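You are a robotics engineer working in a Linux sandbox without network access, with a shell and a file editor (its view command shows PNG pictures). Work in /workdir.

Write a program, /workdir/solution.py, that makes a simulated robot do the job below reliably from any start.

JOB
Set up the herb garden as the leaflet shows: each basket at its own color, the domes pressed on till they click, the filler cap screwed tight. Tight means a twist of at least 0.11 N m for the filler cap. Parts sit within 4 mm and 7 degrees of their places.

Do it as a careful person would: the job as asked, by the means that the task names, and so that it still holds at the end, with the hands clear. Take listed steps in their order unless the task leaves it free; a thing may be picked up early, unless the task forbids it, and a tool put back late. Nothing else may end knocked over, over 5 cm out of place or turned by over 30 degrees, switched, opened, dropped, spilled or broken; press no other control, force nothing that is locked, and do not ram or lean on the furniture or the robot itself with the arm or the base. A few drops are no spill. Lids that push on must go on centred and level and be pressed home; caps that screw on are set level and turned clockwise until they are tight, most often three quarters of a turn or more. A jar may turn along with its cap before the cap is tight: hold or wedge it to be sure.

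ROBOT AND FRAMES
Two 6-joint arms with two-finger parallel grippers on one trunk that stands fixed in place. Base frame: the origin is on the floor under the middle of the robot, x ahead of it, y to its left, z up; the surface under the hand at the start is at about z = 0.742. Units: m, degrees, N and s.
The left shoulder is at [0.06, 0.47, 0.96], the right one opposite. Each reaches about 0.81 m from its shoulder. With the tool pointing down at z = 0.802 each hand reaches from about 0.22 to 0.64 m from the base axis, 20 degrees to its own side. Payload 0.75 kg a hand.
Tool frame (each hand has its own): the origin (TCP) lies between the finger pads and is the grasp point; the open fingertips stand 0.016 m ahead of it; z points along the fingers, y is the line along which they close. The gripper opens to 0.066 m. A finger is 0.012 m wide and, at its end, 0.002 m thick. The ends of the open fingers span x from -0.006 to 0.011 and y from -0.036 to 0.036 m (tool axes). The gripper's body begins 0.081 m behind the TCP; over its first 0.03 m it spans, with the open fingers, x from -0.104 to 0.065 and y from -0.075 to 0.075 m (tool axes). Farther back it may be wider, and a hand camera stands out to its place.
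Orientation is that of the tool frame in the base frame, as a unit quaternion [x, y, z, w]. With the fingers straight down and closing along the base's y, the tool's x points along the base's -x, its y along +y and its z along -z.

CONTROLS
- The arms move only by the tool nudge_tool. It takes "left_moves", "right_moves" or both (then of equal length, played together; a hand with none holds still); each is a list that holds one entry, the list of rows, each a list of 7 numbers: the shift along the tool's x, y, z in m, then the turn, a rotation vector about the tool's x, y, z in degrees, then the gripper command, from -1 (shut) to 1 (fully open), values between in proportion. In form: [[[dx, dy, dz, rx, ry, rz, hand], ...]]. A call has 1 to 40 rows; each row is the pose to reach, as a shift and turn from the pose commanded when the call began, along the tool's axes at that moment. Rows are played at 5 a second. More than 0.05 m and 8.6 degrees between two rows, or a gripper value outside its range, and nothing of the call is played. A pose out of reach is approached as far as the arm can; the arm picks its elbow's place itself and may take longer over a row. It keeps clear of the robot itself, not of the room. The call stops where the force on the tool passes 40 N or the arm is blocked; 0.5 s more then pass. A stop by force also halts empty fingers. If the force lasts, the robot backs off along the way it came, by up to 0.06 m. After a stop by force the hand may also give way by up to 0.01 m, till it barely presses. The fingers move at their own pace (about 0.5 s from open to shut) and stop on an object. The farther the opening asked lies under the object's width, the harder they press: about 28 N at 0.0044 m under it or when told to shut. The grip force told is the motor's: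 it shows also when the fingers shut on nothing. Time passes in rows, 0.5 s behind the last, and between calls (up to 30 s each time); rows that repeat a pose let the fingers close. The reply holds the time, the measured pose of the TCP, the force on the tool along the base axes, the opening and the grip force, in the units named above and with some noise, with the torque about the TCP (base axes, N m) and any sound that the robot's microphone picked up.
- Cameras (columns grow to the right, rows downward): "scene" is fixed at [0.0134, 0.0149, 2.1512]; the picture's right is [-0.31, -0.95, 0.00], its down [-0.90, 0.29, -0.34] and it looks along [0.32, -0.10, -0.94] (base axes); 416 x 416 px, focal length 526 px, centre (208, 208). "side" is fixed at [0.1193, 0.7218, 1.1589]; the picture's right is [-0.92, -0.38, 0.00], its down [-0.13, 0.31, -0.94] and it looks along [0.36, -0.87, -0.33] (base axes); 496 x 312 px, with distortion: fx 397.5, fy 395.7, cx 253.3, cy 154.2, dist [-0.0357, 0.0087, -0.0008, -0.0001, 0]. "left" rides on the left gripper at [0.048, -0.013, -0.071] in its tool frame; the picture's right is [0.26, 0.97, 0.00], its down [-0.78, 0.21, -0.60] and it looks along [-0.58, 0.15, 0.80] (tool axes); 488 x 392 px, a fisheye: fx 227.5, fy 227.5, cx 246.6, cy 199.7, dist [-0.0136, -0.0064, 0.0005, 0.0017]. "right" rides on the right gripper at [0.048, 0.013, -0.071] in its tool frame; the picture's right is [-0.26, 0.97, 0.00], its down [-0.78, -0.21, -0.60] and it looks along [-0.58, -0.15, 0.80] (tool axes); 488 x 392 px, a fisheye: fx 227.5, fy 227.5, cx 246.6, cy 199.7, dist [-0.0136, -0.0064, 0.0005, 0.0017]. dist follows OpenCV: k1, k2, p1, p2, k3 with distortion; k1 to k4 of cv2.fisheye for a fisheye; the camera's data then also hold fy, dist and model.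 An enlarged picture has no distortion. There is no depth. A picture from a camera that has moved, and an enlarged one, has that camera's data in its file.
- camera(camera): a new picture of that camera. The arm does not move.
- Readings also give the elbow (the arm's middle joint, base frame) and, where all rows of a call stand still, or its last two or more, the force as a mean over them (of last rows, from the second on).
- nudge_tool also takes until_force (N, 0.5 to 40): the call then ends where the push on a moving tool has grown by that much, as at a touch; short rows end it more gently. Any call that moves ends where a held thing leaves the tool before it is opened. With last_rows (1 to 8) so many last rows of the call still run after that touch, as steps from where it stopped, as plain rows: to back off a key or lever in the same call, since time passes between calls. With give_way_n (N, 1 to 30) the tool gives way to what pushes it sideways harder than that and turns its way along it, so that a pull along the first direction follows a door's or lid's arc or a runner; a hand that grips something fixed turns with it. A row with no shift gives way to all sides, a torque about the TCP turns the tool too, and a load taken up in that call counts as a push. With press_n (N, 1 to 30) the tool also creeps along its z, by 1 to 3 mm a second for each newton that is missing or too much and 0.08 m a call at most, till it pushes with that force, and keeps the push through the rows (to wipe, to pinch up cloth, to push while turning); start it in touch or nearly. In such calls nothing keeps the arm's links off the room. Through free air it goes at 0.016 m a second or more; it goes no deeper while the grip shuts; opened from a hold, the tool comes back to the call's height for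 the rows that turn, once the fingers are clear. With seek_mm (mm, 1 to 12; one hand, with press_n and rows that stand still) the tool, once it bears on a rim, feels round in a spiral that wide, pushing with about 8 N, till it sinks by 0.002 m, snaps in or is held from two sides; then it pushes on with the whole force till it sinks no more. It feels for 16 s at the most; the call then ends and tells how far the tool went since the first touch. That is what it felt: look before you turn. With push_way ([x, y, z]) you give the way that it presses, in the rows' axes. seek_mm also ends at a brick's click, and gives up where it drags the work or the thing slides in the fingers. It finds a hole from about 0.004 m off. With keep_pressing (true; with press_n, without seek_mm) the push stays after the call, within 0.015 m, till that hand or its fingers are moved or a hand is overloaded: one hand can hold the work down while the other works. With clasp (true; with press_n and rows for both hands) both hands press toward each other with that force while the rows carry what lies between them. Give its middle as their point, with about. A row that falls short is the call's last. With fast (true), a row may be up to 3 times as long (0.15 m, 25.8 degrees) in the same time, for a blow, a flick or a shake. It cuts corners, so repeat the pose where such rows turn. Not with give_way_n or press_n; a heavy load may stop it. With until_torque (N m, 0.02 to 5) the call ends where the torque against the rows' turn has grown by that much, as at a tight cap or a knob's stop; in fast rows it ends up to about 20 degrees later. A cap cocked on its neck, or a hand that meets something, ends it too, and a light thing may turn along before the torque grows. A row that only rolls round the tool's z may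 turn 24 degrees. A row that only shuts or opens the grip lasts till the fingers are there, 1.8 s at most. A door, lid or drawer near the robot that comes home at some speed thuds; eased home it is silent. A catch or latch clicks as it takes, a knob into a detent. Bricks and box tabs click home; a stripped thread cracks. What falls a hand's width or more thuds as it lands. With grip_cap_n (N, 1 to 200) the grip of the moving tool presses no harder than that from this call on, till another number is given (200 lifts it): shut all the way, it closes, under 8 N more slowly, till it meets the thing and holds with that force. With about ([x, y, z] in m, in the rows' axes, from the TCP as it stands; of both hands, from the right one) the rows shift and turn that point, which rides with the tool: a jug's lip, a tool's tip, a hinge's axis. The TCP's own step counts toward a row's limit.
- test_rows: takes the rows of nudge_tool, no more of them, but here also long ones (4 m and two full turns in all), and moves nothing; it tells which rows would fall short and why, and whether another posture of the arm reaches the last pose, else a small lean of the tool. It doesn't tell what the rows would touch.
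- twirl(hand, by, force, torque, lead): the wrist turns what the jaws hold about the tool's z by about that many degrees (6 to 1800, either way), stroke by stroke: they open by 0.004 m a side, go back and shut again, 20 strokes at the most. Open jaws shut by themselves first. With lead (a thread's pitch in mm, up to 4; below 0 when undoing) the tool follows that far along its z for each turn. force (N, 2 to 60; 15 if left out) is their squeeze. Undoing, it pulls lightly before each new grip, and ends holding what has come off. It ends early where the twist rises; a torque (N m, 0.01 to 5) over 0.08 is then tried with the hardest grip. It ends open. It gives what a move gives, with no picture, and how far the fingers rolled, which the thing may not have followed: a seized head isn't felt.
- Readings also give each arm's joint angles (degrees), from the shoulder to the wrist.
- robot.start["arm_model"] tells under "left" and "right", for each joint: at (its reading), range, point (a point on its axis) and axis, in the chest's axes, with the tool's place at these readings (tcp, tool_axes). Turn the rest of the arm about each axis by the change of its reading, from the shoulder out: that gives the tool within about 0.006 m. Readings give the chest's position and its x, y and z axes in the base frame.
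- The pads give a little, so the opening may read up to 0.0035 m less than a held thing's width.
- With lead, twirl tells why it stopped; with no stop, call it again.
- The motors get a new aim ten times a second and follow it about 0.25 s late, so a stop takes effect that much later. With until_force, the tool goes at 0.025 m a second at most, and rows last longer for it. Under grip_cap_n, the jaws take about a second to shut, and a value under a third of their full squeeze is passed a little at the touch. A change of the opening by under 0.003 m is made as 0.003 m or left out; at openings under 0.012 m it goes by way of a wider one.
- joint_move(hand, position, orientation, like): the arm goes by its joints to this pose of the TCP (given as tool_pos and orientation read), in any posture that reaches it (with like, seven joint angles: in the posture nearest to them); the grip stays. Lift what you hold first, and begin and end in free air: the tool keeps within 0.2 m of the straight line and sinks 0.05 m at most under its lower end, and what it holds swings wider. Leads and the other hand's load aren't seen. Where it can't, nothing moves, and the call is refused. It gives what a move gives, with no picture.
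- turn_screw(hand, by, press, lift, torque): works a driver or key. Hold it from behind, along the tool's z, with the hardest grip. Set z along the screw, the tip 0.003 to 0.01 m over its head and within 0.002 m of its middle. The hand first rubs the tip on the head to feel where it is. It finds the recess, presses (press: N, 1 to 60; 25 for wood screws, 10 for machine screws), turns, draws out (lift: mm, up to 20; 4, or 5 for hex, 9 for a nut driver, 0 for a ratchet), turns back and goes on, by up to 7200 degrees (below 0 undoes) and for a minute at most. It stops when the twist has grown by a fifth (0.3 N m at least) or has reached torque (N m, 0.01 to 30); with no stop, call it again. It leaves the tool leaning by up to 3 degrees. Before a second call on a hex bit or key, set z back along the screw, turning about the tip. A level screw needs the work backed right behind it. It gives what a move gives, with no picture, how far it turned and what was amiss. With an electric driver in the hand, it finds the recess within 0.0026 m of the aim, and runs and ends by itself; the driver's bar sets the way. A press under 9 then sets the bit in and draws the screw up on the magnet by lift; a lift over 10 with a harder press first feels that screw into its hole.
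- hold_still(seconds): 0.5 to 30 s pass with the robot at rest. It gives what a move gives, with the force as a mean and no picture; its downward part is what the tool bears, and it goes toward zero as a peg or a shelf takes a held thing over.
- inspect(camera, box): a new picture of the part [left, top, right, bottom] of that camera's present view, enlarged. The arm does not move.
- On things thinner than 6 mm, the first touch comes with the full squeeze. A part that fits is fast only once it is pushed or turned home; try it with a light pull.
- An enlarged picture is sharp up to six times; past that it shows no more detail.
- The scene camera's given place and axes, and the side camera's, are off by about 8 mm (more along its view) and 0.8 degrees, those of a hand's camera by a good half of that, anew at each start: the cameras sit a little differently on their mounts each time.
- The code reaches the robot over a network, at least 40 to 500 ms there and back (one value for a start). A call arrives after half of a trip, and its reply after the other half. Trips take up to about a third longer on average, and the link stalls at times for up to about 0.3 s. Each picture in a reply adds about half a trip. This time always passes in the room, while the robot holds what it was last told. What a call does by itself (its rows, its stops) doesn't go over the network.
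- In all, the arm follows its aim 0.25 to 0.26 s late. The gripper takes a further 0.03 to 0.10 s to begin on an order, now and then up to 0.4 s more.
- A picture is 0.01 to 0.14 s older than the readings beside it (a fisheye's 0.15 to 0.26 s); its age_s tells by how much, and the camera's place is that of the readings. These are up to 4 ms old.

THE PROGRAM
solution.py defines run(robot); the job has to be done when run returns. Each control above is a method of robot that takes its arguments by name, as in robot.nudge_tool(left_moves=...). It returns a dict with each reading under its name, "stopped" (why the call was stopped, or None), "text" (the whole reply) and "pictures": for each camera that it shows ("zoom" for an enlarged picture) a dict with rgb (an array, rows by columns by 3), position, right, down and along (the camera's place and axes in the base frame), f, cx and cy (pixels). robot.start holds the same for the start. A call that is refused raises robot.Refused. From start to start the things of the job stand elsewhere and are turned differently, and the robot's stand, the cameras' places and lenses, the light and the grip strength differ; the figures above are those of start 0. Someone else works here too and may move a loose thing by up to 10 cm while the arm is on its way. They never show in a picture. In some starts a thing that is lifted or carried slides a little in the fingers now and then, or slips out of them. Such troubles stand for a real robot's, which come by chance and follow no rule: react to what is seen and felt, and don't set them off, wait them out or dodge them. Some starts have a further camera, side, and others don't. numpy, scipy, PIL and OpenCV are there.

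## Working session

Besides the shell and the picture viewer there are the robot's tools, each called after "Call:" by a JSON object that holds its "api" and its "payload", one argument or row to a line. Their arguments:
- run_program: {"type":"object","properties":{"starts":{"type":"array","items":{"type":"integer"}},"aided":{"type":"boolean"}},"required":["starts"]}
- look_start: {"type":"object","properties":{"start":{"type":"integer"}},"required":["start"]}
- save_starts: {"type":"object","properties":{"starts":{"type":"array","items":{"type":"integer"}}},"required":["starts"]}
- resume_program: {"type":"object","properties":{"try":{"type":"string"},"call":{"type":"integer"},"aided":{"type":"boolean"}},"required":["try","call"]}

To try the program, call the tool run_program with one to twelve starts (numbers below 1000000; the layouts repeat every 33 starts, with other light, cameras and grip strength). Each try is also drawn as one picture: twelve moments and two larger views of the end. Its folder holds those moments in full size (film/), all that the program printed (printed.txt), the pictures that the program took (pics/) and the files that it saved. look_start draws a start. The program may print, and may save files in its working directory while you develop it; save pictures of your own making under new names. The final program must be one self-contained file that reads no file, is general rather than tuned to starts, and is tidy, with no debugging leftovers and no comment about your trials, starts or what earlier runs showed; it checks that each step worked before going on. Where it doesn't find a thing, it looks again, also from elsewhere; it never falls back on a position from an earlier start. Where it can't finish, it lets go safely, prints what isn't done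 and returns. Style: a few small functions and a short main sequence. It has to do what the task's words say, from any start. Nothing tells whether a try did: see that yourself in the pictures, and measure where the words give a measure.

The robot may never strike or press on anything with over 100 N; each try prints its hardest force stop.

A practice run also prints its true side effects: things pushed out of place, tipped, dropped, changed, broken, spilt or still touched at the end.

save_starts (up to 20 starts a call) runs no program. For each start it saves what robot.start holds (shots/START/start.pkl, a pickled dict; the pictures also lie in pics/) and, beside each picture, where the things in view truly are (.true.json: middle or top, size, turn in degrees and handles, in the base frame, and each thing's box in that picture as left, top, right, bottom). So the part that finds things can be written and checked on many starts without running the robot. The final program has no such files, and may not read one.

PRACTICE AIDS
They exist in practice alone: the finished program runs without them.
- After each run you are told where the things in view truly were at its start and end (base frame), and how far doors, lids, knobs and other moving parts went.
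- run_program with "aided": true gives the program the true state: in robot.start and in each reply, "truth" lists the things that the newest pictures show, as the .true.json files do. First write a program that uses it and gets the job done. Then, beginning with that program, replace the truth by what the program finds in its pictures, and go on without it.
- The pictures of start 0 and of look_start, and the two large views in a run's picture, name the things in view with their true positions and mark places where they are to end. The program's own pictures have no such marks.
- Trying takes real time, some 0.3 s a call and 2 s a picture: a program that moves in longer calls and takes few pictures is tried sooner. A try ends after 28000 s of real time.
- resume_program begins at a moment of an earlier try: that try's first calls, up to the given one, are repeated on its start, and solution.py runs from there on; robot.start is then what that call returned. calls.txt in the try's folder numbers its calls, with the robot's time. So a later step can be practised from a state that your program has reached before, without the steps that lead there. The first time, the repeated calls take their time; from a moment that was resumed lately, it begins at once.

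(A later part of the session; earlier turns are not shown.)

```bash
cd /workdir && cat src/m_handle.py src/y_main.py
```

```text
# ---------------------------------------------------------------- taking and placing

class Seat:
    """Where a part belongs: a place on a holder, give or take some mm. The part is let go so far above it,
    and maybe fastened."""

    def __init__(self, holder, place, within=3.5, above=0, fasten=None):
        self.holder, self.local, self.fasten = holder, pose(np.array(place) * MM), fasten
        self.within, self.above = within * MM, above * MM

    @property
    def T(self):
        return self.holder.T @ self.local

    def holds(self, part):
        T = max(inv(self.T) @ part.T @ part.kind.alike, key=np.trace)
        gap = apply(T, part.kind.middle) - part.kind.middle
        angle = np.linalg.norm(rotvec(T)[:2 if part.kind.round else 3])
        return (part.parent is self.holder and max(np.hypot(*gap[:2]), angle * 33 * MM) < self.within
                and gap[2] < self.within - MM + min(self.above, 2 * MM))

    def settle(self, part):
        """Takes it that the part lies level in its seat, within its play."""
        sideways = part.kind.play / MM / 1.5
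        info = np.linalg.inv(spread((sideways, sideways, 0.5), (0.2, 0.2, 1e3 if part.kind.round else 2)))
        step = twist(max(inv(part.T) @ self.T @ part.kind.alike, key=np.trace))
        part.belief.update(part.slope_in(self.holder), info, info @ step)


def misfit(part, T):
    """How far the part's feet are beside and above their places at the pose T."""
    gaps = apply(part.T, part.kind.feet) - apply(T, part.kind.feet)
    return np.hypot(*gaps.T[:2]).max(), gaps[:, 2].max()


def reach_for(bench, arm, part, hold, width):
    """Brings the open fingers to both sides of a part."""
    def miss():
        return np.abs(apply(inv(arm.tool.T) @ part.T @ hold, TIP) - TIP).max()
    call_up(bench, arm)
    arm.opening = min(width + 3 * SPARE, OPEN)
    travel(bench, arm, arm.above(part.T @ hold, 0.05))
    if not look(bench, arm, part):
        part.missed.append(part.T)
        raise Trouble('it is not where it was')
    arm.opening = min(width + SPARE, OPEN)
    across = (part.T @ hold)[:3, 1]
    arm.line(pose(0.025 * unit(Z - across[2] * across)) @ part.T @ hold)
    for allowed in (1.8, 1.8, 2.5, 3.5):
        arm.line(part.T @ hold, push=0)
        if not look(bench, arm, part) or miss() > 11 * MM:
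            break
        if miss() < allowed * MM:
            return
    raise Trouble('it is not between the fingers')


def take(bench, arm, part, grip, hold):
    part.slide(1.5, 1)
    part.tried.append(grip)
    reach_for(bench, arm, part, hold, grip.width)
    arm.grip(0, part.kind.squeeze)
    if abs(arm.width - grip.width) > 7 * MM:
        raise Trouble('the fingers did not close on it')
    arm.load, arm.hold, part.landing = part, grip, None
    part.attach(arm.tool, 1.5, 3)
    if overhang(part):
        arm.line(pose((overhang(part), 0, 4 * MM)) @ arm.tool.T, push=0)
    arm.rise(0.04)
    watch(bench, arm)


def watch(bench, arm):
    """Looks at the garden and at the part in the hand, which may have slid; returns what is seen."""
    if not arm.holding:
        raise Trouble('it slipped out of the hand')
    arm.load.loosen(arm.load.jolt() / 50)
    bench.tank.slide(0.3, 0.1)
    seen, helper = look(bench, arm, arm.load, *garden(bench)), bench.other(arm)
    if helper.gaze:
        seen += seen_in(bench, helper.camera.zoom(*helper.gaze), garden(bench) + [arm.load])
    return set(seen)


def can_hold(bench, arm, poses, spare=0):
    """Whether the hand can have its load at these poses, however that has turned in the fingers, with so many
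    degrees and mm to spare."""
    part, tools = arm.load, poses @ inv(arm.load.local)
    turn = min(np.linalg.norm(rotvec(T)) for T in part.local @ part.kind.alike @ arm.hold.T)
    return (turn < 35 * DEG and within_limits(arm.aim(tools), spare * DEG).all()
            and bench.hand_room(tools, arm.width, bench.things(part)).min() > 3 * (spare - 4) * MM)


def lower(bench, arm, poses, push=None):
    """Takes the held part through these poses and tells how far it ends from the last one."""
    if not can_hold(bench, arm, poses):
        raise Trouble('it has shifted too far in the fingers')
    for T in poses @ inv(arm.load.local):
        arm.line(T, push)
    if arm.load not in watch(bench, arm) and arm.load not in watch(bench, arm):
        raise Trouble('it does not show in the hand')
    return misfit(arm.load, poses[-1])


def bring(bench, arm, seat):
    """Carries the part over its seat, turned the way that suits the arm best."""
    part = arm.load
    costs = options(bench, part, seat.T, part.kind.depth + 0.01, [arm.hold])[1][bench.arms.index(arm), 0]
    nominal = inv(part.kind.alike[costs.argmin()] @ arm.hold.T)
    part.attach(arm.tool, 1, 1.5, arm.tool.T @ max(part.local @ part.kind.alike, key=lambda T: (T * nominal).sum()))
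    travel(bench, arm, arm.above(seat.T @ inv(part.local), part.kind.depth + 0.025))
    if not watch(bench, arm) > {part} or part.kind.play < MM:
        call_helper(bench, arm, seat)
        if not watch(bench, arm) > {part}:
            raise Trouble('it or its place does not show')


def call_helper(bench, arm, seat):
    kind, helper = arm.load.kind, bench.other(arm)
    if not helper.gaze:
        look_on(bench, helper, apply(seat.T, kind.feet.mean(0) + (kind.depth + 0.01) * Z), 0.1)


def swoop(kind, way):
    """Poses from the seat by which a part comes in, leaning, along a way: its low edge catches and guides it."""
    foot, tilt = kind.feet.mean(0), cross(Z, way * kind.lean)
    marks = ((-2.5, 8, 1), (-2.5, 1.2, 1), (3, 0, 1), (3, -3, 0.5)) if tilt.any() else ((0, 4, 0),)
    return np.array([pose(foot + along * MM * way + max(kind.depth + height * MM, -MM) * Z, share * tilt) @ pose(-foot)
                     for along, height, share in marks + ((0, -6, 0),)])


def ways_in(bench, arm, seat):
    """The swoops that the arm can make, the easy ones first, and the way straight down, over and over."""
    kind = arm.load.kind
    out = unit(apply(inv(seat.T), arm.foot[:3, 3]) * (-1, -1, 0))
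    swoops = [swoop(kind, apply(T, out if kind.round else -np.sign(out))) for T in turns(4)]
    swoops.sort(key=lambda poses: np.floor(strain(arm, seat.T @ poses @ inv(arm.load.local)).max() / 3))
    while True:
        yield from (poses for poses in swoops if can_hold(bench, arm, seat.T @ poses, 2))
        yield swoop(kind, 0 * X)


def enter(bench, arm, seat):
    """Lines the part up just over its seat and tries whether it goes in: from each side, in the end also round about."""
    kind = arm.load.kind
    for k, poses in zip(range(14), ways_in(bench, arm, seat)):
        poses = pose(0.2 * kind.play * max(k - 4, 0) * rot(2.4 * k * Z) @ X) @ poses
        for _ in range(3):
            if lower(bench, arm, seat.T @ poses[:1])[0] < kind.play:
                break
        if lower(bench, arm, seat.T @ poses[1:], 0)[1] < 2.7 * MM:
            return
        arm.rise(7 * MM)
        call_helper(bench, arm, seat)
    raise Trouble('it does not go in')


def drop_height(bench, arm, seat):
    """How far above its seat the part is let go: higher than planned, if the fingertips come too near the holder."""
    heights, holder = seat.above * np.linspace(1, 2.2, 12), (seat.holder.kind.shape, seat.holder.T)
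    tools = np.array([raised(seat.T, height) for height in heights]) @ inv(arm.load.local)
    return min(heights[bench.hand_room(tools, arm.width + SPARE, [holder]) > 5 * MM], default=heights[-1])


def sink(bench, arm, seat):
    """Lowers the part home, pushing harder where it sticks; returns how far it has still to drop."""
    for push in (0, 1, 2, 3, 5, 8, 12, None):
        above, fall = misfit(arm.load, seat.T)[1], drop_height(bench, arm, seat)
        if above < fall + 2 * MM:
            return fall
        if push is None:
            raise Trouble('it does not go down')
        lower(bench, arm, raised(seat.T, max(above - 25 * arm.load.kind.play, fall))[None], push)


def release(bench, arm, holder, fall=0):
    """Lets go, draws the hand back and tells whether the part is seen where it was put."""
    arm.grip(arm.width + SPARE)
    if arm.width < min(arm.hold.width, arm.opening - 3 * MM):
        arm.grip(0, arm.load.kind.squeeze)
        raise Trouble('the fingers have no room to open')
    part, arm.load = arm.load, None
    part.attach(holder, (1.5, 1.5, 3), 3, raised(part.T, -fall))
    arm.rise(0.04)
    return part in look(bench, arm, *garden(bench), part)


def lay(bench, arm, T):
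    """Brings the held part down to the pose T on the table."""
    part = arm.load
    tools, costs = options(bench, part, T, 0.03, arm.holds())
    tool = tools[cheapest(costs[bench.arms.index(arm)])]
    travel(bench, arm, arm.above(tool, 0.03))
    watch(bench, arm)
    arm.line(raised(tool, apply(T, part.kind.middle)[2] - apply(tool @ part.local, part.kind.middle)[2] - MM), push=0)


def set_down(bench, arm, T):
    """Puts the held part on the table. A place where that fails counts as blocked from then on."""
    bench.blocked.append((arm.load.kind.shape, T))
    lay(bench, arm, T)
    bench.blocked.pop()
    release(bench, arm, bench.table)


def move(bench, part, seat):
    """Brings a part to its seat, or first to another place on the table where one grip will not do."""
    arm, grip, hold, stopover = plan(bench, part, seat.T)
    take(bench, arm, part, grip, hold)
    if stopover is not None:
        return set_down(bench, arm, stopover)
    bring(bench, arm, seat)
    enter(bench, arm, seat)
    fall = sink(bench, arm, seat)
    if not (release(bench, arm, seat.holder, fall) and seat.holds(part)):
        raise Trouble('it does not show in its place')


def hemmed_in(bench, part):
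    """Whether a part will be much harder to reach once the garden before it has grown."""
    grown = [(Shape(box(-150, 150, -55, 55, 0, 100)), bench.tank.T)]
    now, later = (options(bench, part, part.T, 0.03, obstacles=things)[1].min() for things in ([], grown))
    return later > max(now + 3, 12)


def fetch(bench, part):
    """Moves a part to a free place on the table."""
    tools, costs = options(bench, part, part.T, 0.03)
    a, g, k = cheapest(costs)
    take(bench, bench.arms[a], part, part.grips[g], inv(part.T) @ tools[g, k])
    set_down(bench, bench.arms[a], free_place(bench, bench.arms[a]))
    return True


def note_fall(bench, part):
    """Takes it that a part has fallen about straight down till it met something, and may have struck those nearby."""
    poses = np.array([raised(part.T, -depth) for depth in np.arange(0, 0.4, 0.005)])
    part.landing = poses[np.argmax(bench.room(spread_out(poses, part.kind.shape.dots), bench.things(part)).min(1) < 0)]
    bench.struck += [other for other in bench.known(bench.tank, bench.leaflet, *bench.struck) if other.parent is bench.table
                     and part.kind.shape.distance(apply(inv(part.landing) @ other.T, other.kind.shape.dots)).min() < 0.03]
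    part.attach(bench.table, 0, 0, part.landing)
    part.lose()


def free_hands(bench):
    """Puts down what the hands still hold and lifts them clear."""
    for arm in bench.arms:
        if arm.load and not arm.holding:
            note_fall(bench, arm.load)
            arm.load = None
        if not arm.load and arm.opening == 0:
            arm.grip(arm.width + SPARE)
        if not parked(arm):
            arm.rise(0.03, plumb=arm.load.kind.depth if arm.load else 0)
            arm.reset()
        if arm.load:
            set_down(bench, arm, free_place(bench, arm))


def find_again(bench, part, seat=None):
    """Looks for a part in its seat and on the table."""
    if seat and part.parent is seat.holder and shows(bench, part):
        return
    lifted = part.parent is not bench.table
    part.lose()
    find_garden(bench)
    bench.find(bench.overview(), [part])
    if part.located and (part.toppled or part.landing is not None):
        part.lose()  # just how it lies shows only from near
    elif seat and lifted and not part.located:
        part.attach(seat.holder, (1.5, 1.5, 3), 3, seat.T)
        if not shows(bench, part):
            part.forget()
    sweep(bench, [part])
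    if seat and np.linalg.norm((part.T - seat.T)[:3, 3]) < seat.within:
        part.attach(seat.holder, 1, 1)


def find_struck(bench):
    """Makes sure of the parts that a falling one may have moved."""
    while bench.struck:
        part = bench.struck.pop()
        if part.parent is bench.table and not shows(bench, part):
            find_again(bench, part)


def too_far(bench, part):
    out = part.middle - nearest_arm(bench, part.middle).foot[:3, 3]
    return np.hypot(*out[:2]) > 0.65 and np.isinf(options(bench, part, part.T, 0.03)[1].min())


def swing(bench, arm, part):
    """The first and the last pose of the post, as this arm holds it out and sweeps the part toward the other arm."""
    out, hub = part.middle - arm.foot[:3, 3], (*arm.foot[:2, 3], bench.table.T[2, 3] + 6 * MM)
    held = pose((np.hypot(*out[:2]) - 0.05) * X, Z * np.pi / 2) @ POST.rests[0]
    return [pose(hub, Z * (np.arctan2(out[1], out[0]) + arm.side * angle * DEG)) @ held for angle in (3.5, -4)]


def rake(bench, part):
    """Brings a part nearer that no hand can reach, by means of the post."""
    if not shows(bench, part):
        part.missed.append(part.T)
        raise Trouble('it is not where it was')
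    find_again(bench, bench.post)
    first, last = min((swing(bench, arm, part) for arm in bench.arms),
                      key=lambda poses: sum(options(bench, bench.post, T, 0.05)[1].min() for T in poses))
    arm, grip, hold, stopover = plan(bench, bench.post, first)
    take(bench, arm, bench.post, grip, hold)
    if stopover is not None:
        return set_down(bench, arm, stopover)
    lay(bench, arm, first)
    arm.line(last @ inv(first) @ arm.tool.T, push=0)
    free_hands(bench)
    find_again(bench, part)


# ---------------------------------------------------------------- the job

def left_to_right(parts):
    return sorted(parts, key=lambda part: -part.T[1, 3])


def steps(bench):
    """Each part with its seat, in the leaflet's order."""
    yield bench.pump, Seat(bench.tank, (*CRADLE, FLOOR))
    on_tank = bench.deck, Seat(bench.tank, (0, 0, RIM - LIP))
    yield on_tank
    yield bench.cap, Seat(bench.deck, (*NECK, NECK_TOP - 3), fasten=screw)
    yield on_tank  # the screwing may have shifted it
    for colour, hole in zip(label_colours(bench), HOLES):
        yield bench.baskets[colour], Seat(bench.deck, (*hole, DECK_TOP - FLANGE))
    baskets = left_to_right(bench.baskets.values())
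    for sponge, basket in zip(left_to_right(bench.sponges), baskets):
        yield sponge, Seat(basket, (0, 0, 3), above=9)
    for dome, basket in zip(left_to_right(bench.domes), baskets):
        yield dome, Seat(basket, (0, 0, 39), above=2, fasten=press)
    yield bench.post, Seat(bench.tank, (*SOCKET, SOCKET_FLOOR + 80), within=5)
    yield bench.lamp, Seat(bench.post, (0, -LAMP_SOCKET[1], 80 - LAMP.depth / MM), within=8)


def install(bench, part, seat):
    if part.landing is None:
        find_struck(bench)
    if part.parent is bench.table and part not in (bench.post, bench.lamp) and too_far(bench, part):
        rake(bench, part)
    elif not seat.holds(part):
        move(bench, part, seat)
    if not seat.holds(part):
        return False
    if seat.fasten:
        seat.fasten(bench, part, seat)
    elif not seat.above:
        seat.settle(part)
    return True


def attempt(work, bench, part, *seat):
    """Repeats a piece of work till it is done. After a trouble it frees the hands and finds the part again."""
    bench.link.clicks, troubled = 0, False
    for _ in range(12):
        try:
            if troubled:
                free_hands(bench)
                find_again(bench, part, *seat)
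                troubled = False
            if work(bench, part, *seat):
                return
        except MISHAPS as trouble:
            print(f'{part.name}: {trouble}')
            troubled = True
    raise Trouble(f'the {part.name} could not be fitted')


def withdraw(bench):
    """Takes the hands away. What they cannot put down is let go in the end."""
    for count in range(4):
        try:
            free_hands(bench)
            return call_up(bench, None)
        except MISHAPS as trouble:
            print(f'withdrawing: {trouble}')
        for arm in bench.arms:
            arm.load = None if count else arm.load


def run(robot):
    bench = Bench(robot)
    done = {bench.leaflet, bench.tank}
    try:
        look_around(bench)
        for part in bench.known(*done, bench.pump, bench.deck):
            if hemmed_in(bench, part):
                attempt(fetch, bench, part)
        for part, seat in steps(bench):
            done.discard(part)
            attempt(install, bench, part, seat)
            done.add(part)
    except MISHAPS as trouble:
        print(f'Stopped, as {trouble}. Not done:', ', '.join(part.name for part in bench.parts if part not in done))
    withdraw(bench)
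```

```bash
cd /workdir && cat src/n_finish.py src/l_look.py src/g_belief.py
```

```text
# ---------------------------------------------------------------- screwing and pressing

PITCH, TIGHT, JOINT_DRAG = 3 * MM, 0.11, 0.075
PRODS = grips((0, 0, 33), 0, tilts=range(-30, 51, 10))


def best_stroke(bench, cap):
    """The arm and the holds on the cap, in clockwise order, of the longest easy stroke."""
    tools, costs = options(bench, cap, cap.T, 0.02)
    best = (0, None, None)
    for a, g, first in np.ndindex(costs.shape):
        order = (first - np.arange(15)) % len(ROUND)
        smooth = np.abs(np.diff(bench.arms[a].aim(tools[g, order]), axis=0)).max(1) < 35 * DEG
        count = np.cumprod((costs[a, g, order] < costs.min() + 5) & np.r_[True, smooth]).sum()
        count -= 1 - count % 2
        if count > 1:
            merit = (count - 1) / (3 + costs[a, g, order[:count]].mean())
            best = max(best, (merit, bench.arms[a], inv(cap.T) @ tools[g, order[:count]]), key=itemgetter(0))
    if not best[0]:
        raise Trouble('no arm can turn it')
    return best[1:]


def stroke(arm, cap, holds, squeeze):
    """Grips the cap, turns it piece by piece while bearing down, and goes back with open fingers. The stroke ends
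    where two pieces running meet the twist of a tight cap; returns for each piece whether it did."""
    arm.grip(0, squeeze)
    firm = []
    for k in range(2, len(holds), 2):
        arm.follow(arm.aim(raised(cap.T @ holds[k - 1:k + 1], -k * PITCH / len(ROUND))), 0.7, push=4)
        firm.append(arm.torque > JOINT_DRAG - TIGHT * arm.tool.T[2, 2])
        if sum(firm[-2:]) == 2:
            break
    arm.grip(arm.width + 2 * SPARE)
    arm.follow(arm.aim(cap.T @ holds[k::-1]), 1, push=0)
    return firm


def screw(bench, cap, seat):
    """Turns the cap, stroke by stroke, till it is down on the deck and withstands the twist."""
    arm, holds = best_stroke(bench, cap)
    reach_for(bench, arm, cap, holds[0], cap.kind.grips[0].width)
    firm = []
    while len(firm) < 2 * len(ROUND):
        firm += stroke(arm, cap, holds, cap.kind.squeeze if len(firm) < 1.2 * len(ROUND) else 28)
        bench.tank.slide(1.5, 0.7)
        cap.loosen(spread((0.3, 0.3, 1), 0.5))
        if cap not in look(bench, arm, *garden(bench)) or not seat.holds(cap):
            raise Trouble('it does not show on the neck')
        if sum(firm[-2:]) == 2 and cap.local[2, 3] < (DECK_TOP + 2) * MM:
            return arm.rise(0.04)
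        arm.line(cap.T @ holds[0], push=0)
    raise Trouble('it does not get tight')


def press(bench, dome, seat):
    """Presses on the dome's top with the shut fingers, harder and harder till it clicks."""
    if bench.link.clicks:
        return
    tools, costs = options(bench, dome, seat.T, 0.02, PRODS)
    a, g, k = cheapest(costs)
    arm, hold = bench.arms[a], inv(dome.T) @ tools[g, k]
    tips = apply(hold, gripper_dots(0))
    hold[:3, 3] += 32 * MM * Z - tips[tips[:, 2] < tips[:, 2].min() + 0.5 * MM].mean(0)
    dome.tried.append(PRODS[g])
    call_up(bench, arm)
    travel(bench, arm, arm.above(dome.T @ hold, 0.02))
    if dome not in look(bench, arm, *garden(bench)):
        raise Trouble('it does not show on the basket')
    arm.opening, push = 3 * MM, 6
    arm.line(raised(dome.T @ hold, 5 * MM))
    arm.line(dome.T @ hold, push=3)
    arm.line(pose((seat.T - dome.T)[:3, 3]) @ dome.T @ hold, push=push)
    while not bench.link.clicks and arm.push < 31 and push < 50:
        push += min(9, 34 - arm.push)
        arm.line(arm.tool.T, push=push)
    arm.rise(0.02)
    arm.opening = OPEN
    arm.rise(0.02)
    dome.loosen(spread((0.5, 0.5, 2), 2))
    look(bench, arm, *garden(bench))
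    if not bench.link.clicks:
        raise Trouble('it did not click')


# ---------------------------------------------------------------- looking around

def views(bench, arm, spots):
    """Pictures with a target before the fingers, from those spots that the arm can get to. A spot is the target,
    the heading from the way out from the shoulder, the tool's tilt and its distance."""
    if not any(other.load for other in bench.arms):
        call_up(bench, arm)
    for target, heading, tilt, distance in spots:
        out = target - arm.foot[:3, 3]
        T = pose(target, Z * (np.arctan2(out[1], out[0]) + arm.side * heading * DEG)) @ pose(turn=Y * (180 - tilt) * DEG)
        T = arm.lifted(T @ pose(distance * np.array([0.2, 0, -1])), 0, 0.56)
        if within_limits(arm.aim(T), 3 * DEG) and bench.hand_room(T, OPEN, bench.things()) > 0.02:
            arm.opening = OPEN
            travel(bench, arm, T)
            yield arm.shoot()


def calibrate(bench, arm):
    """Learns the arm's errors from views of the parts in several postures."""
    parts, oriented = bench.known(bench.leaflet), False
    if not parts:
        raise Trouble('the scene camera does not show the parts')
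    far = parts[0].T[:3, 3]
    near = np.array([0.38, 0.3 * arm.side, far[2]])
    for view in views(bench, arm, ((far, 0, 0, 0.24), (near, 0, 0, 0.2), (near, 70, -15, 0.16), (far, 50, 20, 0.2),
                                   (far, -30, 25, 0.18))):
        oriented = oriented or bench.orient(view, parts)
        for part in bench.known():
            if oriented and np.linalg.norm((part.T - view.T)[:3, 3]) < 0.42:
                bench.observe(view, part)
    if not oriented:
        raise Trouble(f'the {arm.name} camera does not show the parts')


def nearest_arm(bench, point):
    return min(bench.arms, key=lambda arm: np.linalg.norm(point - arm.foot[:3, 3]))


def table_views(bench, hints):
    """Pictures from the hands' cameras: of these points first, then of the whole table."""
    for point in hints:
        yield from views(bench, nearest_arm(bench, point), [(point, 0, tilt, 0.1) for tilt in (-20, 10, 35)])
    places = ((0.3, 0.58), (0.55, 0.55), (0.6, 0.25), (0.45, 0.05), (0.24, 0.15), (0.26, 0.35))
    for posture, arm in product(((0, -10, 0.24), (60, -25, 0.16)), bench.arms[::-1]):
        yield from views(bench, arm, [(np.array([x, y * arm.side, bench.table.T[2, 3]]), *posture) for x, y in places])


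def sweep(bench, parts):
    """Looks over the table till all of these parts are found: warily, and then once more."""
    for wary in (True, False):
        pictures = table_views(bench, [part.lost_at for part in parts if part.lost_at is not None])
        while (missing := [part for part in parts if not part.located]) and (view := next(pictures, None)):
            bench.find([view], missing, wary)
    if missing:
        raise Trouble('no camera shows the ' + ' or the '.join(part.name for part in missing))


def look_around(bench):
    for arm in bench.arms:
        arm.reset()
        arm.rise(max(1.03 - arm.tool.T[2, 3], 0.01))
    call_up(bench, None)
    overview = bench.overview()
    bench.find(overview, bench.parts)
    bench.find(overview, [bench.leaflet], wary=False)
    for arm in bench.arms:
        calibrate(bench, arm)
    call_up(bench, None)
    bench.find(overview, bench.parts)
    sweep(bench, [part for part in bench.parts if part is not bench.leaflet])
    bench.map_table(overview)


def seen_in(bench, view, parts):
    return [part for part in dict.fromkeys(parts) if bench.observe(view, part)]


def look(bench, arm, *parts):
    """Takes a picture with the hand's camera; returns those of the parts that it finds there."""
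    return seen_in(bench, arm.shoot(), parts)


def look_on(bench, arm, target, radius):
    """Sets the free hand to watch a place from the side."""
    for view in islice(views(bench, arm, [(target, heading, 60, 0.32) for heading in (-45, -25, 0)]), 1):
        arm.gaze = view.around(target, radius)


def garden(bench):
    """The tank and all that is built on it."""
    parts = [bench.tank]
    for holder in parts:
        parts += [part for part in bench.parts if part.parent is holder]
    return parts


def from_above(bench, part, radius):
    """An enlarged picture of what lies around the part, with both arms out of the way."""
    call_up(bench, None)
    return bench.scene.zoom(*bench.scene.shoot().around(part.middle, radius))


def find_garden(bench):
    """Makes sure of where the garden stands; it may have been pushed."""
    view, parts = from_above(bench, bench.tank, 0.3), garden(bench)
    if not seen_in(bench, view, [part for part in parts if part in (bench.tank, bench.deck)]):
        bench.tank.slide(50, 15)
        if not bench.orient(view, parts):
            raise Trouble('the tank does not show')


def shows(bench, part):
    """Looks at a part from several sides and tells whether it is there."""
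    pictures = views(bench, nearest_arm(bench, part.middle), [(part.middle, heading, 35, 0.09) for heading in (-35, 0, 35)])
    seen = [part in seen_in(bench, view, garden(bench) + [part]) for view in pictures]
    return 2 * sum(seen) > len(seen)


def label_colours(bench):
    """The colours of the deck's labels, hole by hole."""
    def hue(logs):
        return unit(logs - logs.mean(-1, keepdims=True))
    view = from_above(bench, bench.deck, 0.2)
    bench.observe(view, bench.deck)
    spots = np.array([[(x + u, v, DECK_TOP) for u in range(-18, 19, 2) for v in range(-49, -39)] for x, _ in HOLES])
    labels = hue(np.log(view.sample(view.pixels(apply(bench.deck.T, spots * MM))).mean(1) + 8))
    baskets = hue(np.array([(COLOURS[name][0], 0, COLOURS[name][1]) for name in bench.baskets]))
    return [list(bench.baskets)[k] for k in linear_sum_assignment(labels @ baskets.T, maximize=True)[1]]


# ---------------------------------------------------------------- where things are

class Belief:
    """Kalman filter over the poses of the parts, the cameras' mounts and the arms' errors."""

    def __init__(self):
        self.frames, self.cov = [], np.zeros((0, 0))

    def enter(self, frame):
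        self.frames.append(frame)
        self.cov = np.pad(self.cov, (0, 6))
        return slice(len(self.cov) - 6, len(self.cov))

    def update(self, H, info, pull):
        gain = self.cov @ H.T @ np.linalg.inv(np.eye(len(H)) + info @ H @ self.cov @ H.T)
        self.cov -= gain @ info @ H @ self.cov
        self.cov = (self.cov + self.cov.T) / 2
        step = gain @ pull
        for frame in self.frames:
            frame.shift(step[frame.slot])


class Frame:
    """An uncertain pose within a parent frame."""

    def __init__(self, belief, parent, local, cov):
        self.belief, self.slot = belief, belief.enter(self)
        self.put(parent, local, cov)

    def put(self, parent, local, cov, keep=0.0):
        """Sets the pose anew, keeping only a share of what was known of it."""
        self.parent, self.local = parent, local
        self.belief.cov[self.slot] *= keep
        self.belief.cov[:, self.slot] *= keep
        self.loosen((1 - keep ** 2) * cov)

    def loosen(self, cov):
        self.belief.cov[self.slot, self.slot] += cov

    def shift(self, step):
        self.local = moved(self.local, step)

    @property
    def T(self):
        return self.parent.T @ self.local if self.parent else self.local

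    def motion(self):
        return carry(self.T)

    def slope(self):
        """How the frame moves in the base frame with each unknown of the filter."""
        H = self.parent.slope() if self.parent else np.zeros((6, len(self.belief.cov)))
        H[:, self.slot] = self.motion()
        return H

    def slope_in(self, other):
        """The same as seen from another frame, along this frame's own axes."""
        return carry(inv(self.T)) @ (self.slope() - other.slope())


class Joints(Frame):
    """The tool's pose from the shoulder. Its unknowns are the joints' zero errors, which leave the TCP
    in place at the home posture."""

    HOME = joints_for(pose((0.13, 0, -0.17), Y * np.pi))

    def __init__(self, belief, shoulder):
        super().__init__(belief, shoulder, pose(), np.diag(np.radians([0.9, 0.4, 0.4, 2.4, 2.4, 3.2]) ** 2))
        self.read, self.zero = self.HOME, np.zeros(6)
        self.shift(0)

    def shift(self, step):
        self.zero = self.zero + step
        self.origin = pose((chain(self.HOME) - chain(self.HOME + self.zero))[6, :3, 3])
        self.local = self.origin @ chain(self.read + self.zero)[6]

    def motion(self):
        J = jacobian(chain(self.read + self.zero))
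        J[:3] -= jacobian(chain(self.HOME + self.zero))[:3]
        return carry(pose(self.T[:3, 3])) @ J


def level(T, mm, degrees):
    """A spread given along the base's axes, in the axes of the pose T."""
    A = carry(pose(turn=T[:3, :3].T))
    return A @ spread(mm, degrees) @ A.T


class Part(Frame):
    """A thing of the kit. It has no parent while it is not known where it is. tried lists the grips used on it,
    missed the poses at which it was sought in vain. landing is about where it came down after a fall."""

    def __init__(self, belief, name, kind, colour):
        self.name, self.kind, self.colour = name, kind, colour
        self.tried, self.missed, self.lost_at, self.landing = [], [], None, None
        super().__init__(belief, None, pose(), spread(0, 0))

    @property
    def located(self):
        return self.parent.located if isinstance(self.parent, Part) else self.parent is not None

    @property
    def middle(self):
        return apply(self.T, self.kind.middle)

    @property
    def toppled(self):
        return self.T[2, :3] @ self.kind.rests[0][2, :3] < 0.9

    @property
    def grips(self):
        return self.kind.grips + (self.kind.fallen if self.toppled else [])

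    def loosen(self, cov):
        """How a slim part is turned about its own axis shows too poorly to be left to the pictures."""
        free = np.r_[np.ones(5), not self.kind.slim]
        super().loosen(cov * free * free[:, None])

    def attach(self, parent, mm, degrees, T=None):
        T = self.T if T is None else T
        self.put(parent, inv(parent.T) @ T, level(T, mm, degrees))

    def forget(self):
        self.put(None, pose(), spread(0, 0))

    def lose(self):
        if self.located:
            self.lost_at, self.landing = self.middle, None if self.landing is None else self.T
        self.forget()

    def surprise(self, wary):
        """How much speaks against the part being found at its present pose."""
        again = sum(np.linalg.norm((T - self.T)[:3, 3]) < 0.015 and T[2, :3] @ self.T[2, :3] > 0.9 for T in self.missed)
        far = 0.25 if self.lost_at is None else min(0.1 + np.linalg.norm(self.middle - self.lost_at), 0.4)
        return wary * far + min(0.09 * (again + self.toppled) ** 2, 0.5)

    def jolt(self):
        """How the part may move unnoticed: by sliding on the table, in the fingers or in its seat."""
        if not self.parent.parent:
            return level(self.T, (5, 5, 0.2), (0.2, 0.2, 4))
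        if isinstance(self.parent, Part):
            return spread((1.5, 1.5, 3), 3)
        A = carry(inv(self.local) @ pose(TIP))
        return A @ spread((3, 0.5, 4), (4, 12, 4)) @ A.T + level(self.T, (0, 0, 3.5), 0)

    def slide(self, mm, degrees):
        """Allows for the part having slid on what it stands on."""
        self.loosen(level(self.T, (mm, mm, 0), (0, 0, degrees)))


class Trouble(Exception):
    """A step did not go as planned."""


MISHAPS = Trouble, ValueError, IndexError, cv2.error  # the sums may fail on a picture that shows nothing of use


class Link:
    """Calls the robot's controls and counts the clicks that it hears."""

    def __init__(self, robot):
        self.robot, self.start, self.clicks = robot, robot.start, 0

    def call(self, control, **arguments):
        try:
            reply = getattr(self.robot, control)(**arguments)
        except self.robot.Refused as refusal:
            raise Trouble(refusal) from refusal
        self.clicks += any(sound in reply['text'] for sound in ('click', 'snap'))
        return reply


class Camera(Frame):
    def __init__(self, link, name, belief, parent, local, cov):
        super().__init__(belief, parent, local, cov)
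        self.link, self.name, self.fingers = link, name, Shape()

    def shoot(self):
        self.whole = View(self.link.call('camera', camera=self.name)['pictures'][self.name], self)
        return self.whole

    def zoom(self, middle, half):
        """An enlarged picture of a square of the last whole one."""
        size = self.whole.size
        half = np.clip(half, size[0] / 12, size.min() / 2)
        middle = np.clip(middle, half, size - half)
        reply = self.link.call('inspect', camera=self.name, box=np.r_[middle - half, middle + half].astype(int).tolist())
        return View(reply['pictures']['zoom'], self, self.whole)
```

```bash
cd /workdir && cat src/j_bench.py src/i_arm.py
```

```text
# ---------------------------------------------------------------- the work place

BASKETS = ('blue', 'green', 'orange', 'purple', 'yellow')


class Bench:
    """The arms, the cameras and all that is known of the things on the table."""

    def __init__(self, robot):
        self.link, self.belief = link, belief = Link(robot), Belief()
        self.table = Frame(belief, None, pose(0.742 * Z), spread((0, 0, 8), (0.1, 0.1, 0)))
        self.scene = Camera(link, 'scene', belief, None, View(robot.start['pictures']['scene'], None).given,
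                            spread((6, 6, 12), 0.6))
        self.arms = [Arm(link, name, belief) for name in ('left', 'right')]
        self.parts, self.top, self.clutter = [], np.zeros(CELLS, np.uint8), np.zeros(CELLS, bool)
        self.blocked, self.struck = [(BASE_PLATE, pose(-0.05 * Z))], []
        self.leaflet, self.tank = self.add('leaflet', LEAFLET, 'white'), self.add('tank', TANK, 'white')
        self.deck, self.lamp = self.add('deck', DECK, 'dark'), self.add('lamp', LAMP, 'white')
        self.post = self.add('post', POST, 'grey')
        self.baskets = {colour: self.add(colour + ' basket', BASKET, colour) for colour in BASKETS}
        self.cap, self.pump = self.add('filler cap', CAP, 'blue'), self.add('pump', PUMP, 'dark')
        self.sponges = [self.add('sponge', SPONGE, 'brown') for _ in HOLES]
        self.domes = [self.add('dome', DOME, 'clear') for _ in HOLES]
        for arm in self.arms:
            view, fingers = View(robot.start['pictures'][arm.name], arm.camera), finger_shape(round(arm.width / MM))
            self.accept(Fit(view, arm.tool, lambda T: fingers.edges, inv(arm.mount), self.doubt(view, arm.tool)))

    def add(self, name, kind, colour):
        self.parts.append(Part(self.belief, name, kind, colour))
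        return self.parts[-1]

    def other(self, arm):
        return self.arms[1 - self.arms.index(arm)]

    def known(self, *but):
        return [part for part in self.parts if part.located and part not in but]

    def squash(self, part):
        """How a soft part is pressed flat by the fingers that hold it."""
        for arm in self.arms:
            if arm.load is part and part.kind.soft:
                across, share = part.local[1, :3], np.clip(1 - (arm.width + 0.7 * MM) / arm.hold.width, 0, 0.25)
                return pose(turn=np.eye(3) - share * np.outer(across, across))
        return pose()

    def edges(self, view, part, T):
        """The edge points of a part that can be seen when T is its pose in the camera."""
        shape, T = part.kind.shape, T @ self.squash(part)
        eye = np.linalg.inv(T)[:3, 3]
        edges = shape.seen_from(eye)
        edges = edges[view.shows(view.project(apply(T, edges[:, :3])))]
        screens = [(other.kind.shape, inv(other.T) @ view.T @ T, -0.3 * MM) for other in self.known(part)]
        screens += [(shape, pose(), -0.15 * MM), (view.camera.fingers, view.camera.local @ view.aim @ T, 0.8 * MM)]
        screens += [(gripper_shape(round(arm.width / MM)), inv(arm.tool.T) @ view.T @ T, MM)
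                    for arm in self.arms if arm.camera is not view.camera]
        for screen, U, margin in screens:
            edges = edges[~screen.hides(apply(U, edges[:, :3]), apply(U, eye), margin)]
        return turned(self.squash(part), edges)

    def doubt(self, view, frame):
        """Covariance of a frame's pose in the camera."""
        H = frame.slope_in(view.camera)
        return H @ self.belief.cov @ H.T + spread(0.3, 0.2)

    def fit(self, view, part):
        return Fit(view, part, lambda T: self.edges(view, part, T), inv(view.T) @ part.T, self.doubt(view, part))

    def accept(self, fit, least=0.55):
        if fit.share > least:
            step = twist(inv(fit.frame.T) @ fit.view.T @ fit.T)
            trust = np.linalg.inv(np.eye(6) + fit.info @ slack(fit.T, fit.middle))
            self.belief.update(fit.frame.slope_in(fit.view.camera), trust @ fit.info, trust @ (fit.pull + fit.info @ step))
        return fit.share > least

    def observe(self, view, part):
        """Follows a part in a picture. Where its outline fits poorly, it may have slid in the fingers or,
        which takes more to believe, been knocked."""
        fit, sure = self.fit(view, part), 0.6 if part.colour == 'clear' and part.parent is self.table else 0.71
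        held = part.parent is view.camera.parent
        if fit.count > 25 and fit.share < (0.96 if held else 0.87):
            other = wide_fit(view, part, lambda T: self.edges(view, part, T), self.doubt(view, part) + part.jolt(), 10)
            margin = 0.03 + (0 if held else 3 * np.exp(-2 * max(other.merit, -3)))
            if other.count > 25 and other.share > sure and other.merit > fit.merit + margin:
                part.loosen(part.jolt())
                fit = other
        jump = np.linalg.norm(apply(view.T @ fit.T, fit.middle) - apply(part.T, fit.middle))
        return self.accept(fit, min(0.55 + 0.05 * jump / MM, sure)) and fit.count >= 20

    def orient(self, view, parts):
        """Finds a group of parts all at once, where the group's pose in the camera is far from sure."""
        def edges_at(T):
            return np.vstack([turned(U, self.edges(view, part, T @ U)) for part, U in layout])
        layout, cov = [(part, inv(parts[0].T) @ part.T) for part in parts], self.belief.cov.copy()
        found = self.accept(wide_fit(view, parts[0], edges_at, self.doubt(view, parts[0]), 40), 0.6)
        self.belief.cov += 0.03 * (cov - self.belief.cov)
        return found

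    def trial(self, views, part, wary, score, T, aslant=0.1):
        """Tries a part at a pose on the table. Returns what that is worth, the fit and what was tried."""
        part.attach(self.table, (4, 4, 0.1), (0.1, 0.1, 5), self.table.T @ T)
        fit = self.fit(best_view(views, part), part)
        surprise = part.surprise(wary) + 0.3 * covers(self.clutter, part.middle)
        part.forget()
        return (fit.share > 0.5) * (score + fit.share - surprise), fit, score, T, aslant

    def perch(self, views, part, T):
        """The pose near T, if one shows, at which a fallen part lies aslant on other things."""
        for mm, degrees in ((20, 14), (10, 7), (5, 3)):
            part.attach(self.table, mm, degrees, T)
            view = best_view(views, part)
            fit = wide_fit(view, part, lambda U: self.edges(view, part, U), self.doubt(view, part), 2 * mm)
            T = view.T @ fit.T
        part.forget()
        return [(0.45, inv(self.table.T) @ T, 10)] if fit.share > 0.8 and fit.count > 40 else []

    def find(self, views, parts, wary=True):
        """Looks all over the table for those of the parts that are missing, in the pictures of one camera.
        A wary search takes only what shows plainly. A part that was lost may have toppled."""
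        def rank(trial):
            return trial[0] + (trial[0] > 0.9 and part.lost_at is not None) * max(trial[1].merit + 1, 0)
        chart, found = TableMap(views, self), []
        for part in [part for part in parts if not part.located]:
            rests = part.kind.rests[:1 if part.lost_at is None else None]
            candidates = sum((chart.candidates(part, rest)[:6] for rest in rests), [])
            if part.landing is not None:
                for T in [part.landing] + [self.table.T @ raised(T, 0.02) for _, T in candidates[:2]]:
                    candidates += self.perch(views, part, T)
            trials = [self.trial(views, part, wary, *candidate) for candidate in candidates]
            worth, fit, score, T, aslant = max(trials, key=rank, default=(0,) * 5)
            if trials and fit.share < 0.85 and not part.kind.round:
                trials += [self.trial(views, part, wary, score - 0.15, pose(T[:3, 3]) @ U @ pose(turn=T[:3, :3]), aslant)
                           for U in turns(18)]
                worth, fit, score, T, aslant = max(trials, key=rank)
            if worth > 0.9 and fit.share > wary * (0.62 if part.landing is None else 0.75):
                part.attach(self.table, 0, 0, fit.view.T @ fit.T)
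                found.append((fit, T, aslant))
        for fit, T, aslant in found:
            fit.frame.attach(self.table, (100, 100, aslant), (aslant, aslant, 20), self.table.T @ T)
            self.accept(fit, 0)

    def overview(self):
        """Enlarged pictures of the whole table from the scene camera."""
        whole = self.scene.shoot()
        ground = whole.pixels([(x, y, 0.74) for x in np.linspace(0.25, 0.7, 5) for y in np.linspace(-0.6, 0.45, 10)])
        middles = np.unique(np.clip(np.round(4 * ground / whole.size), 1, 3), axis=0) * whole.size / 4
        return [self.scene.zoom(middle, whole.size[0] / 4) for middle in middles]

    def map_table(self, views):
        """Notes where things show that are not of the kit, and the rest of the table's top."""
        chart = TableMap(views, self)
        self.clutter = chart.seen & ~chart.bare & ~ndimage.binary_dilation(chart.shadows(self.things()), iterations=5)
        self.top = chart.top * ~ndimage.binary_opening(self.clutter, np.ones((9, 9)))

    def room(self, points, things):
        """How far points are from the table, the robot's base plate and these shapes at their poses."""
        gaps = np.minimum(points[..., 2] - self.table.T[2, 3], BASE_PLATE.distance(points) - 0.005)
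        low, high = points.reshape(-1, 3).min(0) - 0.03, points.reshape(-1, 3).max(0) + 0.03
        for shape, T in things:
            corners = apply(T, shape.corners())
            if (corners.max(0) > low).all() and (corners.min(0) < high).all():
                gaps = np.minimum(gaps, shape.distance(apply(inv(T), points)))
        return gaps

    def things(self, *but):
        return [(part.kind.shape, part.T) for part in self.known(*but) if part.parent not in but]

    def hand_room(self, tools, width, things):
        """Room around the gripper at these poses. More is asked for the farther from the fingertips,
        and an overlap counts threefold."""
        dots = gripper_dots(width)
        gaps = self.room(spread_out(tools, dots), things)
        return (np.minimum(gaps, 3 * gaps) - 0.04 * (TIP[2] - dots[:, 2])).min(-1)


def best_view(views, part):
    return max(views, key=lambda view: view.margin(apply(part.T, part.kind.shape.corners())))


def slack(T, middle):
    """What a single picture cannot tell of a part whose pose in the camera is T, about the middle of what it shows."""
    sight = apply(T, middle)
    far, A = np.linalg.norm(sight), carry(pose(middle, T[:3, :3].T @ rot(cross(Z, unit(sight)))))
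    return A @ spread((0.1 + 0.4 * far, 0.1 + 0.4 * far, 2 * far + 6 * far ** 2), (1.2 * far, 1.2 * far, 0.2 * far)) @ A.T


def turned(T, edges):
    return np.column_stack([apply(T, edges[:, :3]), edges[:, 3:6] @ T[:3, :3].T, edges[:, 6:9] @ T[:3, :3].T, edges[:, 9]])


def spread_out(poses, points):
    return points @ poses[..., :3, :3].swapaxes(-1, -2) + poses[..., None, :3, 3]


# ---------------------------------------------------------------- moving an arm

PLAY, SPAN, FULL_SPAN = spread(0.35, 0.1), 0.588, 0.603
STIFFNESS = np.array([150, 265, 227, 80, 80, 30])
# A joint rests behind its command by so many degrees: in any case, for each N m of weight,
# for the way that it last turned, and for that way and each N m. The spreads of these follow.
LAG = np.radians([(0, 0, 0.17, 0), (-0.16, -0.12, 0.2, 0.085), (0, -0.09, 0.42, 0), (0, -0.5, 0.15, 0),
                  (0, -0.24, 0.2, 0), (0, 0, 0.2, 0)])
LAG_SPREAD = np.radians([(0.03, 0, 0.06, 0), (0.1, 0.02, 0.1, 0.02), (0.1, 0.02, 0.12, 0), (0.05, 0.1, 0.06, 0),
                         (0.05, 0.1, 0.06, 0), (0.05, 0, 0.06, 0)])


class Arm:
    def __init__(self, link, name, belief):
        self.link, self.name, self.side = link, name, 1 if name == 'left' else -1
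        self.foot = pose((0.06, 0.47 * self.side, 0.96))
        self.home = pose((0.21, 0.58 * self.side, 1.08), Z * 0.6 * self.side) @ pose(turn=Y * np.pi)
        self.shoulder = Frame(belief, None, self.foot, spread(1, (0.1, 0.1, 0)))
        self.joints = Joints(belief, self.shoulder)
        self.tool = Frame(belief, self.joints, pose(), PLAY)
        self.command, self.opening, self.squeeze, self.load, self.hold, self.gaze = None, OPEN, 200, None, None, None
        self.read(link.start)
        self.mount = inv(self.foot @ chain(self.joints.read)[6]) @ View(link.start['pictures'][name], None).given
        self.camera = Camera(link, name, belief, self.tool, self.mount, spread((3, 3.5, 7), 0.25))
        self.lag, self.lag_cov = LAG.T.flatten(), np.diag(LAG_SPREAD.T.flatten() ** 2)

    def read(self, reply):
        turn = Rotation.from_quat(reply[self.name + '_orientation']).as_matrix()
        self.note(pose(reply[self.name + '_tool_pos'], turn))
        self.width, self.angles = reply[self.name + '_grip_width'], reply[self.name + '_joint angles']
        self.push, self.torque = reply[self.name + '_wrist_force'][2], -turn[:, 2] @ reply[self.name + '_torque']

    def note(self, T):
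        """Takes in the tool's pose as the motors tell it."""
        q = joints_for(inv(self.foot) @ T)
        keep = np.exp(-np.linalg.norm(q - self.joints.read) ** 2 / 0.5)
        self.tool.put(self.joints, moved(pose(), keep * twist(self.tool.local)), PLAY, keep)
        self.joints.read = q
        self.joints.shift(0)

    @property
    def holding(self):
        return self.load is not None and self.width > 6 * MM

    def holds(self):
        """The grip as it is now, which is preferred, and as it was meant."""
        return [Grip(inv(self.load.local), self.hold.width, -10), self.hold]

    def shoot(self):
        view = self.camera.shoot()
        self.note(view.given @ inv(self.mount))
        self.camera.fingers = finger_shape(round(self.width / MM))
        return view

    def aim(self, T):
        """The joint readings at which the tool truly is at the pose T."""
        return joints_for(inv(self.shoulder.T @ self.joints.origin) @ T @ inv(self.tool.local)) - self.joints.zero

    def reached(self, q):
        return self.shoulder.T @ self.joints.origin @ chain(q + self.joints.zero)[6] @ self.tool.local

    def lifted(self, T, height, span):
        """The pose T lifted, and drawn in till the wrist is within the span from the shoulder."""
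        wrist = apply(raised(T, height), -HAND * Z) - self.shoulder.T[:3, 3] - self.joints.origin[:3, 3]
        excess = np.hypot(*wrist[:2]) - np.sqrt(max(span ** 2 - wrist[2] ** 2, 0.01))
        return pose(np.r_[-unit(wrist[:2]) * max(excess, 0), height]) @ T

    def ascent(self, T, height, span=SPAN, plumb=0):
        """Joint readings along the way up from the pose T, as far as the arm can go. An outstretched arm draws in,
        but not before the height plumb."""
        poses = [self.lifted(T, h, np.clip(FULL_SPAN - (h - plumb) / 3, SPAN, FULL_SPAN))
                 for h in np.linspace(0, height, int(height / 0.015) + 2)]
        path = self.aim(np.array(poses + [self.lifted(T, height, span)] * (span < SPAN)))
        if not within_limits(path[0]):
            raise Trouble('it is out of reach')
        return path[np.logical_and.accumulate(within_limits(path))]

    def above(self, T, height):
        return self.reached(self.ascent(T, height)[-1])

    def reset(self):
        """Makes the commanded pose known, which all rows are reckoned from."""
        T = self.foot @ chain(self.ascent(self.tool.T, 0.015)[-1])[6]
        self.read(self.link.call('joint_move', hand=self.name, position=T[:3, 3].tolist(), like=list(self.angles),
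                                 orientation=Rotation.from_matrix(T[:3, :3]).as_quat().tolist()))
        self.command = joints_for(inv(self.foot) @ T)

    def play(self, commands):
        """Sends joint commands as rows."""
        self.gaze = None
        for first in range(0, len(commands), 40):
            start, batch = inv(chain(self.command)[6]), commands[first:first + 40]
            rows = [[*twist(start @ chain(q)[6]) / (1, 1, 1, DEG, DEG, DEG), 2 * self.opening / OPEN - 1] for q in batch]
            reply = self.link.call('nudge_tool', grip_cap_n=self.squeeze, **{self.name + '_moves': [np.array(rows).tolist()]})
            self.read(reply)
            self.command = self.joints.read if reply['stopped'] else batch[-1]
            if reply['stopped']:
                raise Trouble(reply['stopped'])

    def follow(self, path, pace, push=None):
        """Moves along joint readings, leading each joint by its lag. A move that may touch something
        is given a push: the force in N with which it bears down."""
        if not within_limits(path).all():
            raise Trouble('it is out of reach')
        commands, last = [self.command], self.joints.read
        lift = (self.load.kind.weight if self.load else 0) - (push or 0)
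        for q in path:
            frames, way = chain(q), np.tanh((q - last) * len(path) / (0.05 * DEG))
            load = weight(frames)
            terms = np.hstack([np.diag(term) for term in (np.ones(6), load, way, way * np.abs(load))])
            lead = terms @ self.lag + lift * jacobian(frames)[2] / STIFFNESS
            commands += [last + lead, q + lead]
            last = q
        self.play(timed(np.array(commands), pace))
        if push is None:
            if np.linalg.norm((self.tool.T - self.reached(last))[:3, 3]) > 0.015 or self.push > 10:
                raise Trouble('something is in the way')
            self.learn(terms, np.abs(way) > 0.7, last - self.joints.read, np.linalg.norm(last - commands[0]))

    def learn(self, terms, driven, miss, stride):
        """Improves the lags from where a move through free air has ended."""
        back = np.linalg.pinv(jacobian(chain(self.joints.read)), 0.01)
        scatter = back @ spread((0.6, 0.6, 1), 0.12) @ back.T + (0.06 * DEG) ** 2 * np.eye(6)
        self.lag_cov[:6, :6] += min(0.05 + stride, 0.6) * scatter
        H = terms[driven]
        gain = self.lag_cov @ H.T @ np.linalg.inv(H @ self.lag_cov @ H.T + scatter[driven][:, driven])
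        self.lag += gain @ np.clip(miss[driven], -DEG, DEG)
        self.lag_cov -= gain @ H @ self.lag_cov

    def line(self, goal, push=None):
        step = twist(inv(self.tool.T) @ goal)
        count = int(max(np.linalg.norm(step[:3]) / 0.012, np.linalg.norm(step[3:]) / 0.1)) + 1
        self.follow(self.aim(np.array([moved(self.tool.T, step * (k + 1) / count) for k in range(count)])), 0.5, push)

    def rise(self, height, plumb=0):
        path = self.ascent(self.tool.T, plumb + height, plumb=plumb)
        self.follow(path[len(path) > 1:], 0.5, push=0)

    def grip(self, opening, squeeze=200):
        self.opening, self.squeeze = min(opening, OPEN), squeeze
        self.play([self.command] * 3)


def timed(path, pace):
    """Rows along a path of joint commands that start and end gently and keep to the limits of a row."""
    poses = [chain(q)[6] for q in path]
    steps = np.array([twist(inv(a) @ b) for a, b in zip(poses, poses[1:])])
    lengths = np.max([np.linalg.norm(steps[:, :3], axis=1) / 0.042, np.linalg.norm(steps[:, 3:], axis=1) / (8 * DEG),
                      np.abs(np.diff(path, axis=0)).max(1) / (12 * DEG)], 0)
    count = int(lengths.sum() / pace) + 3
    speeds = np.minimum(np.minimum(np.arange(count) + 1, count - np.arange(count)) / 3, 1)
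    marks = np.r_[np.cumsum(speeds) / speeds.sum(), 1] * lengths.sum()
    return np.column_stack([np.interp(marks, np.r_[0, np.cumsum(lengths)], joint) for joint in path.T])
```

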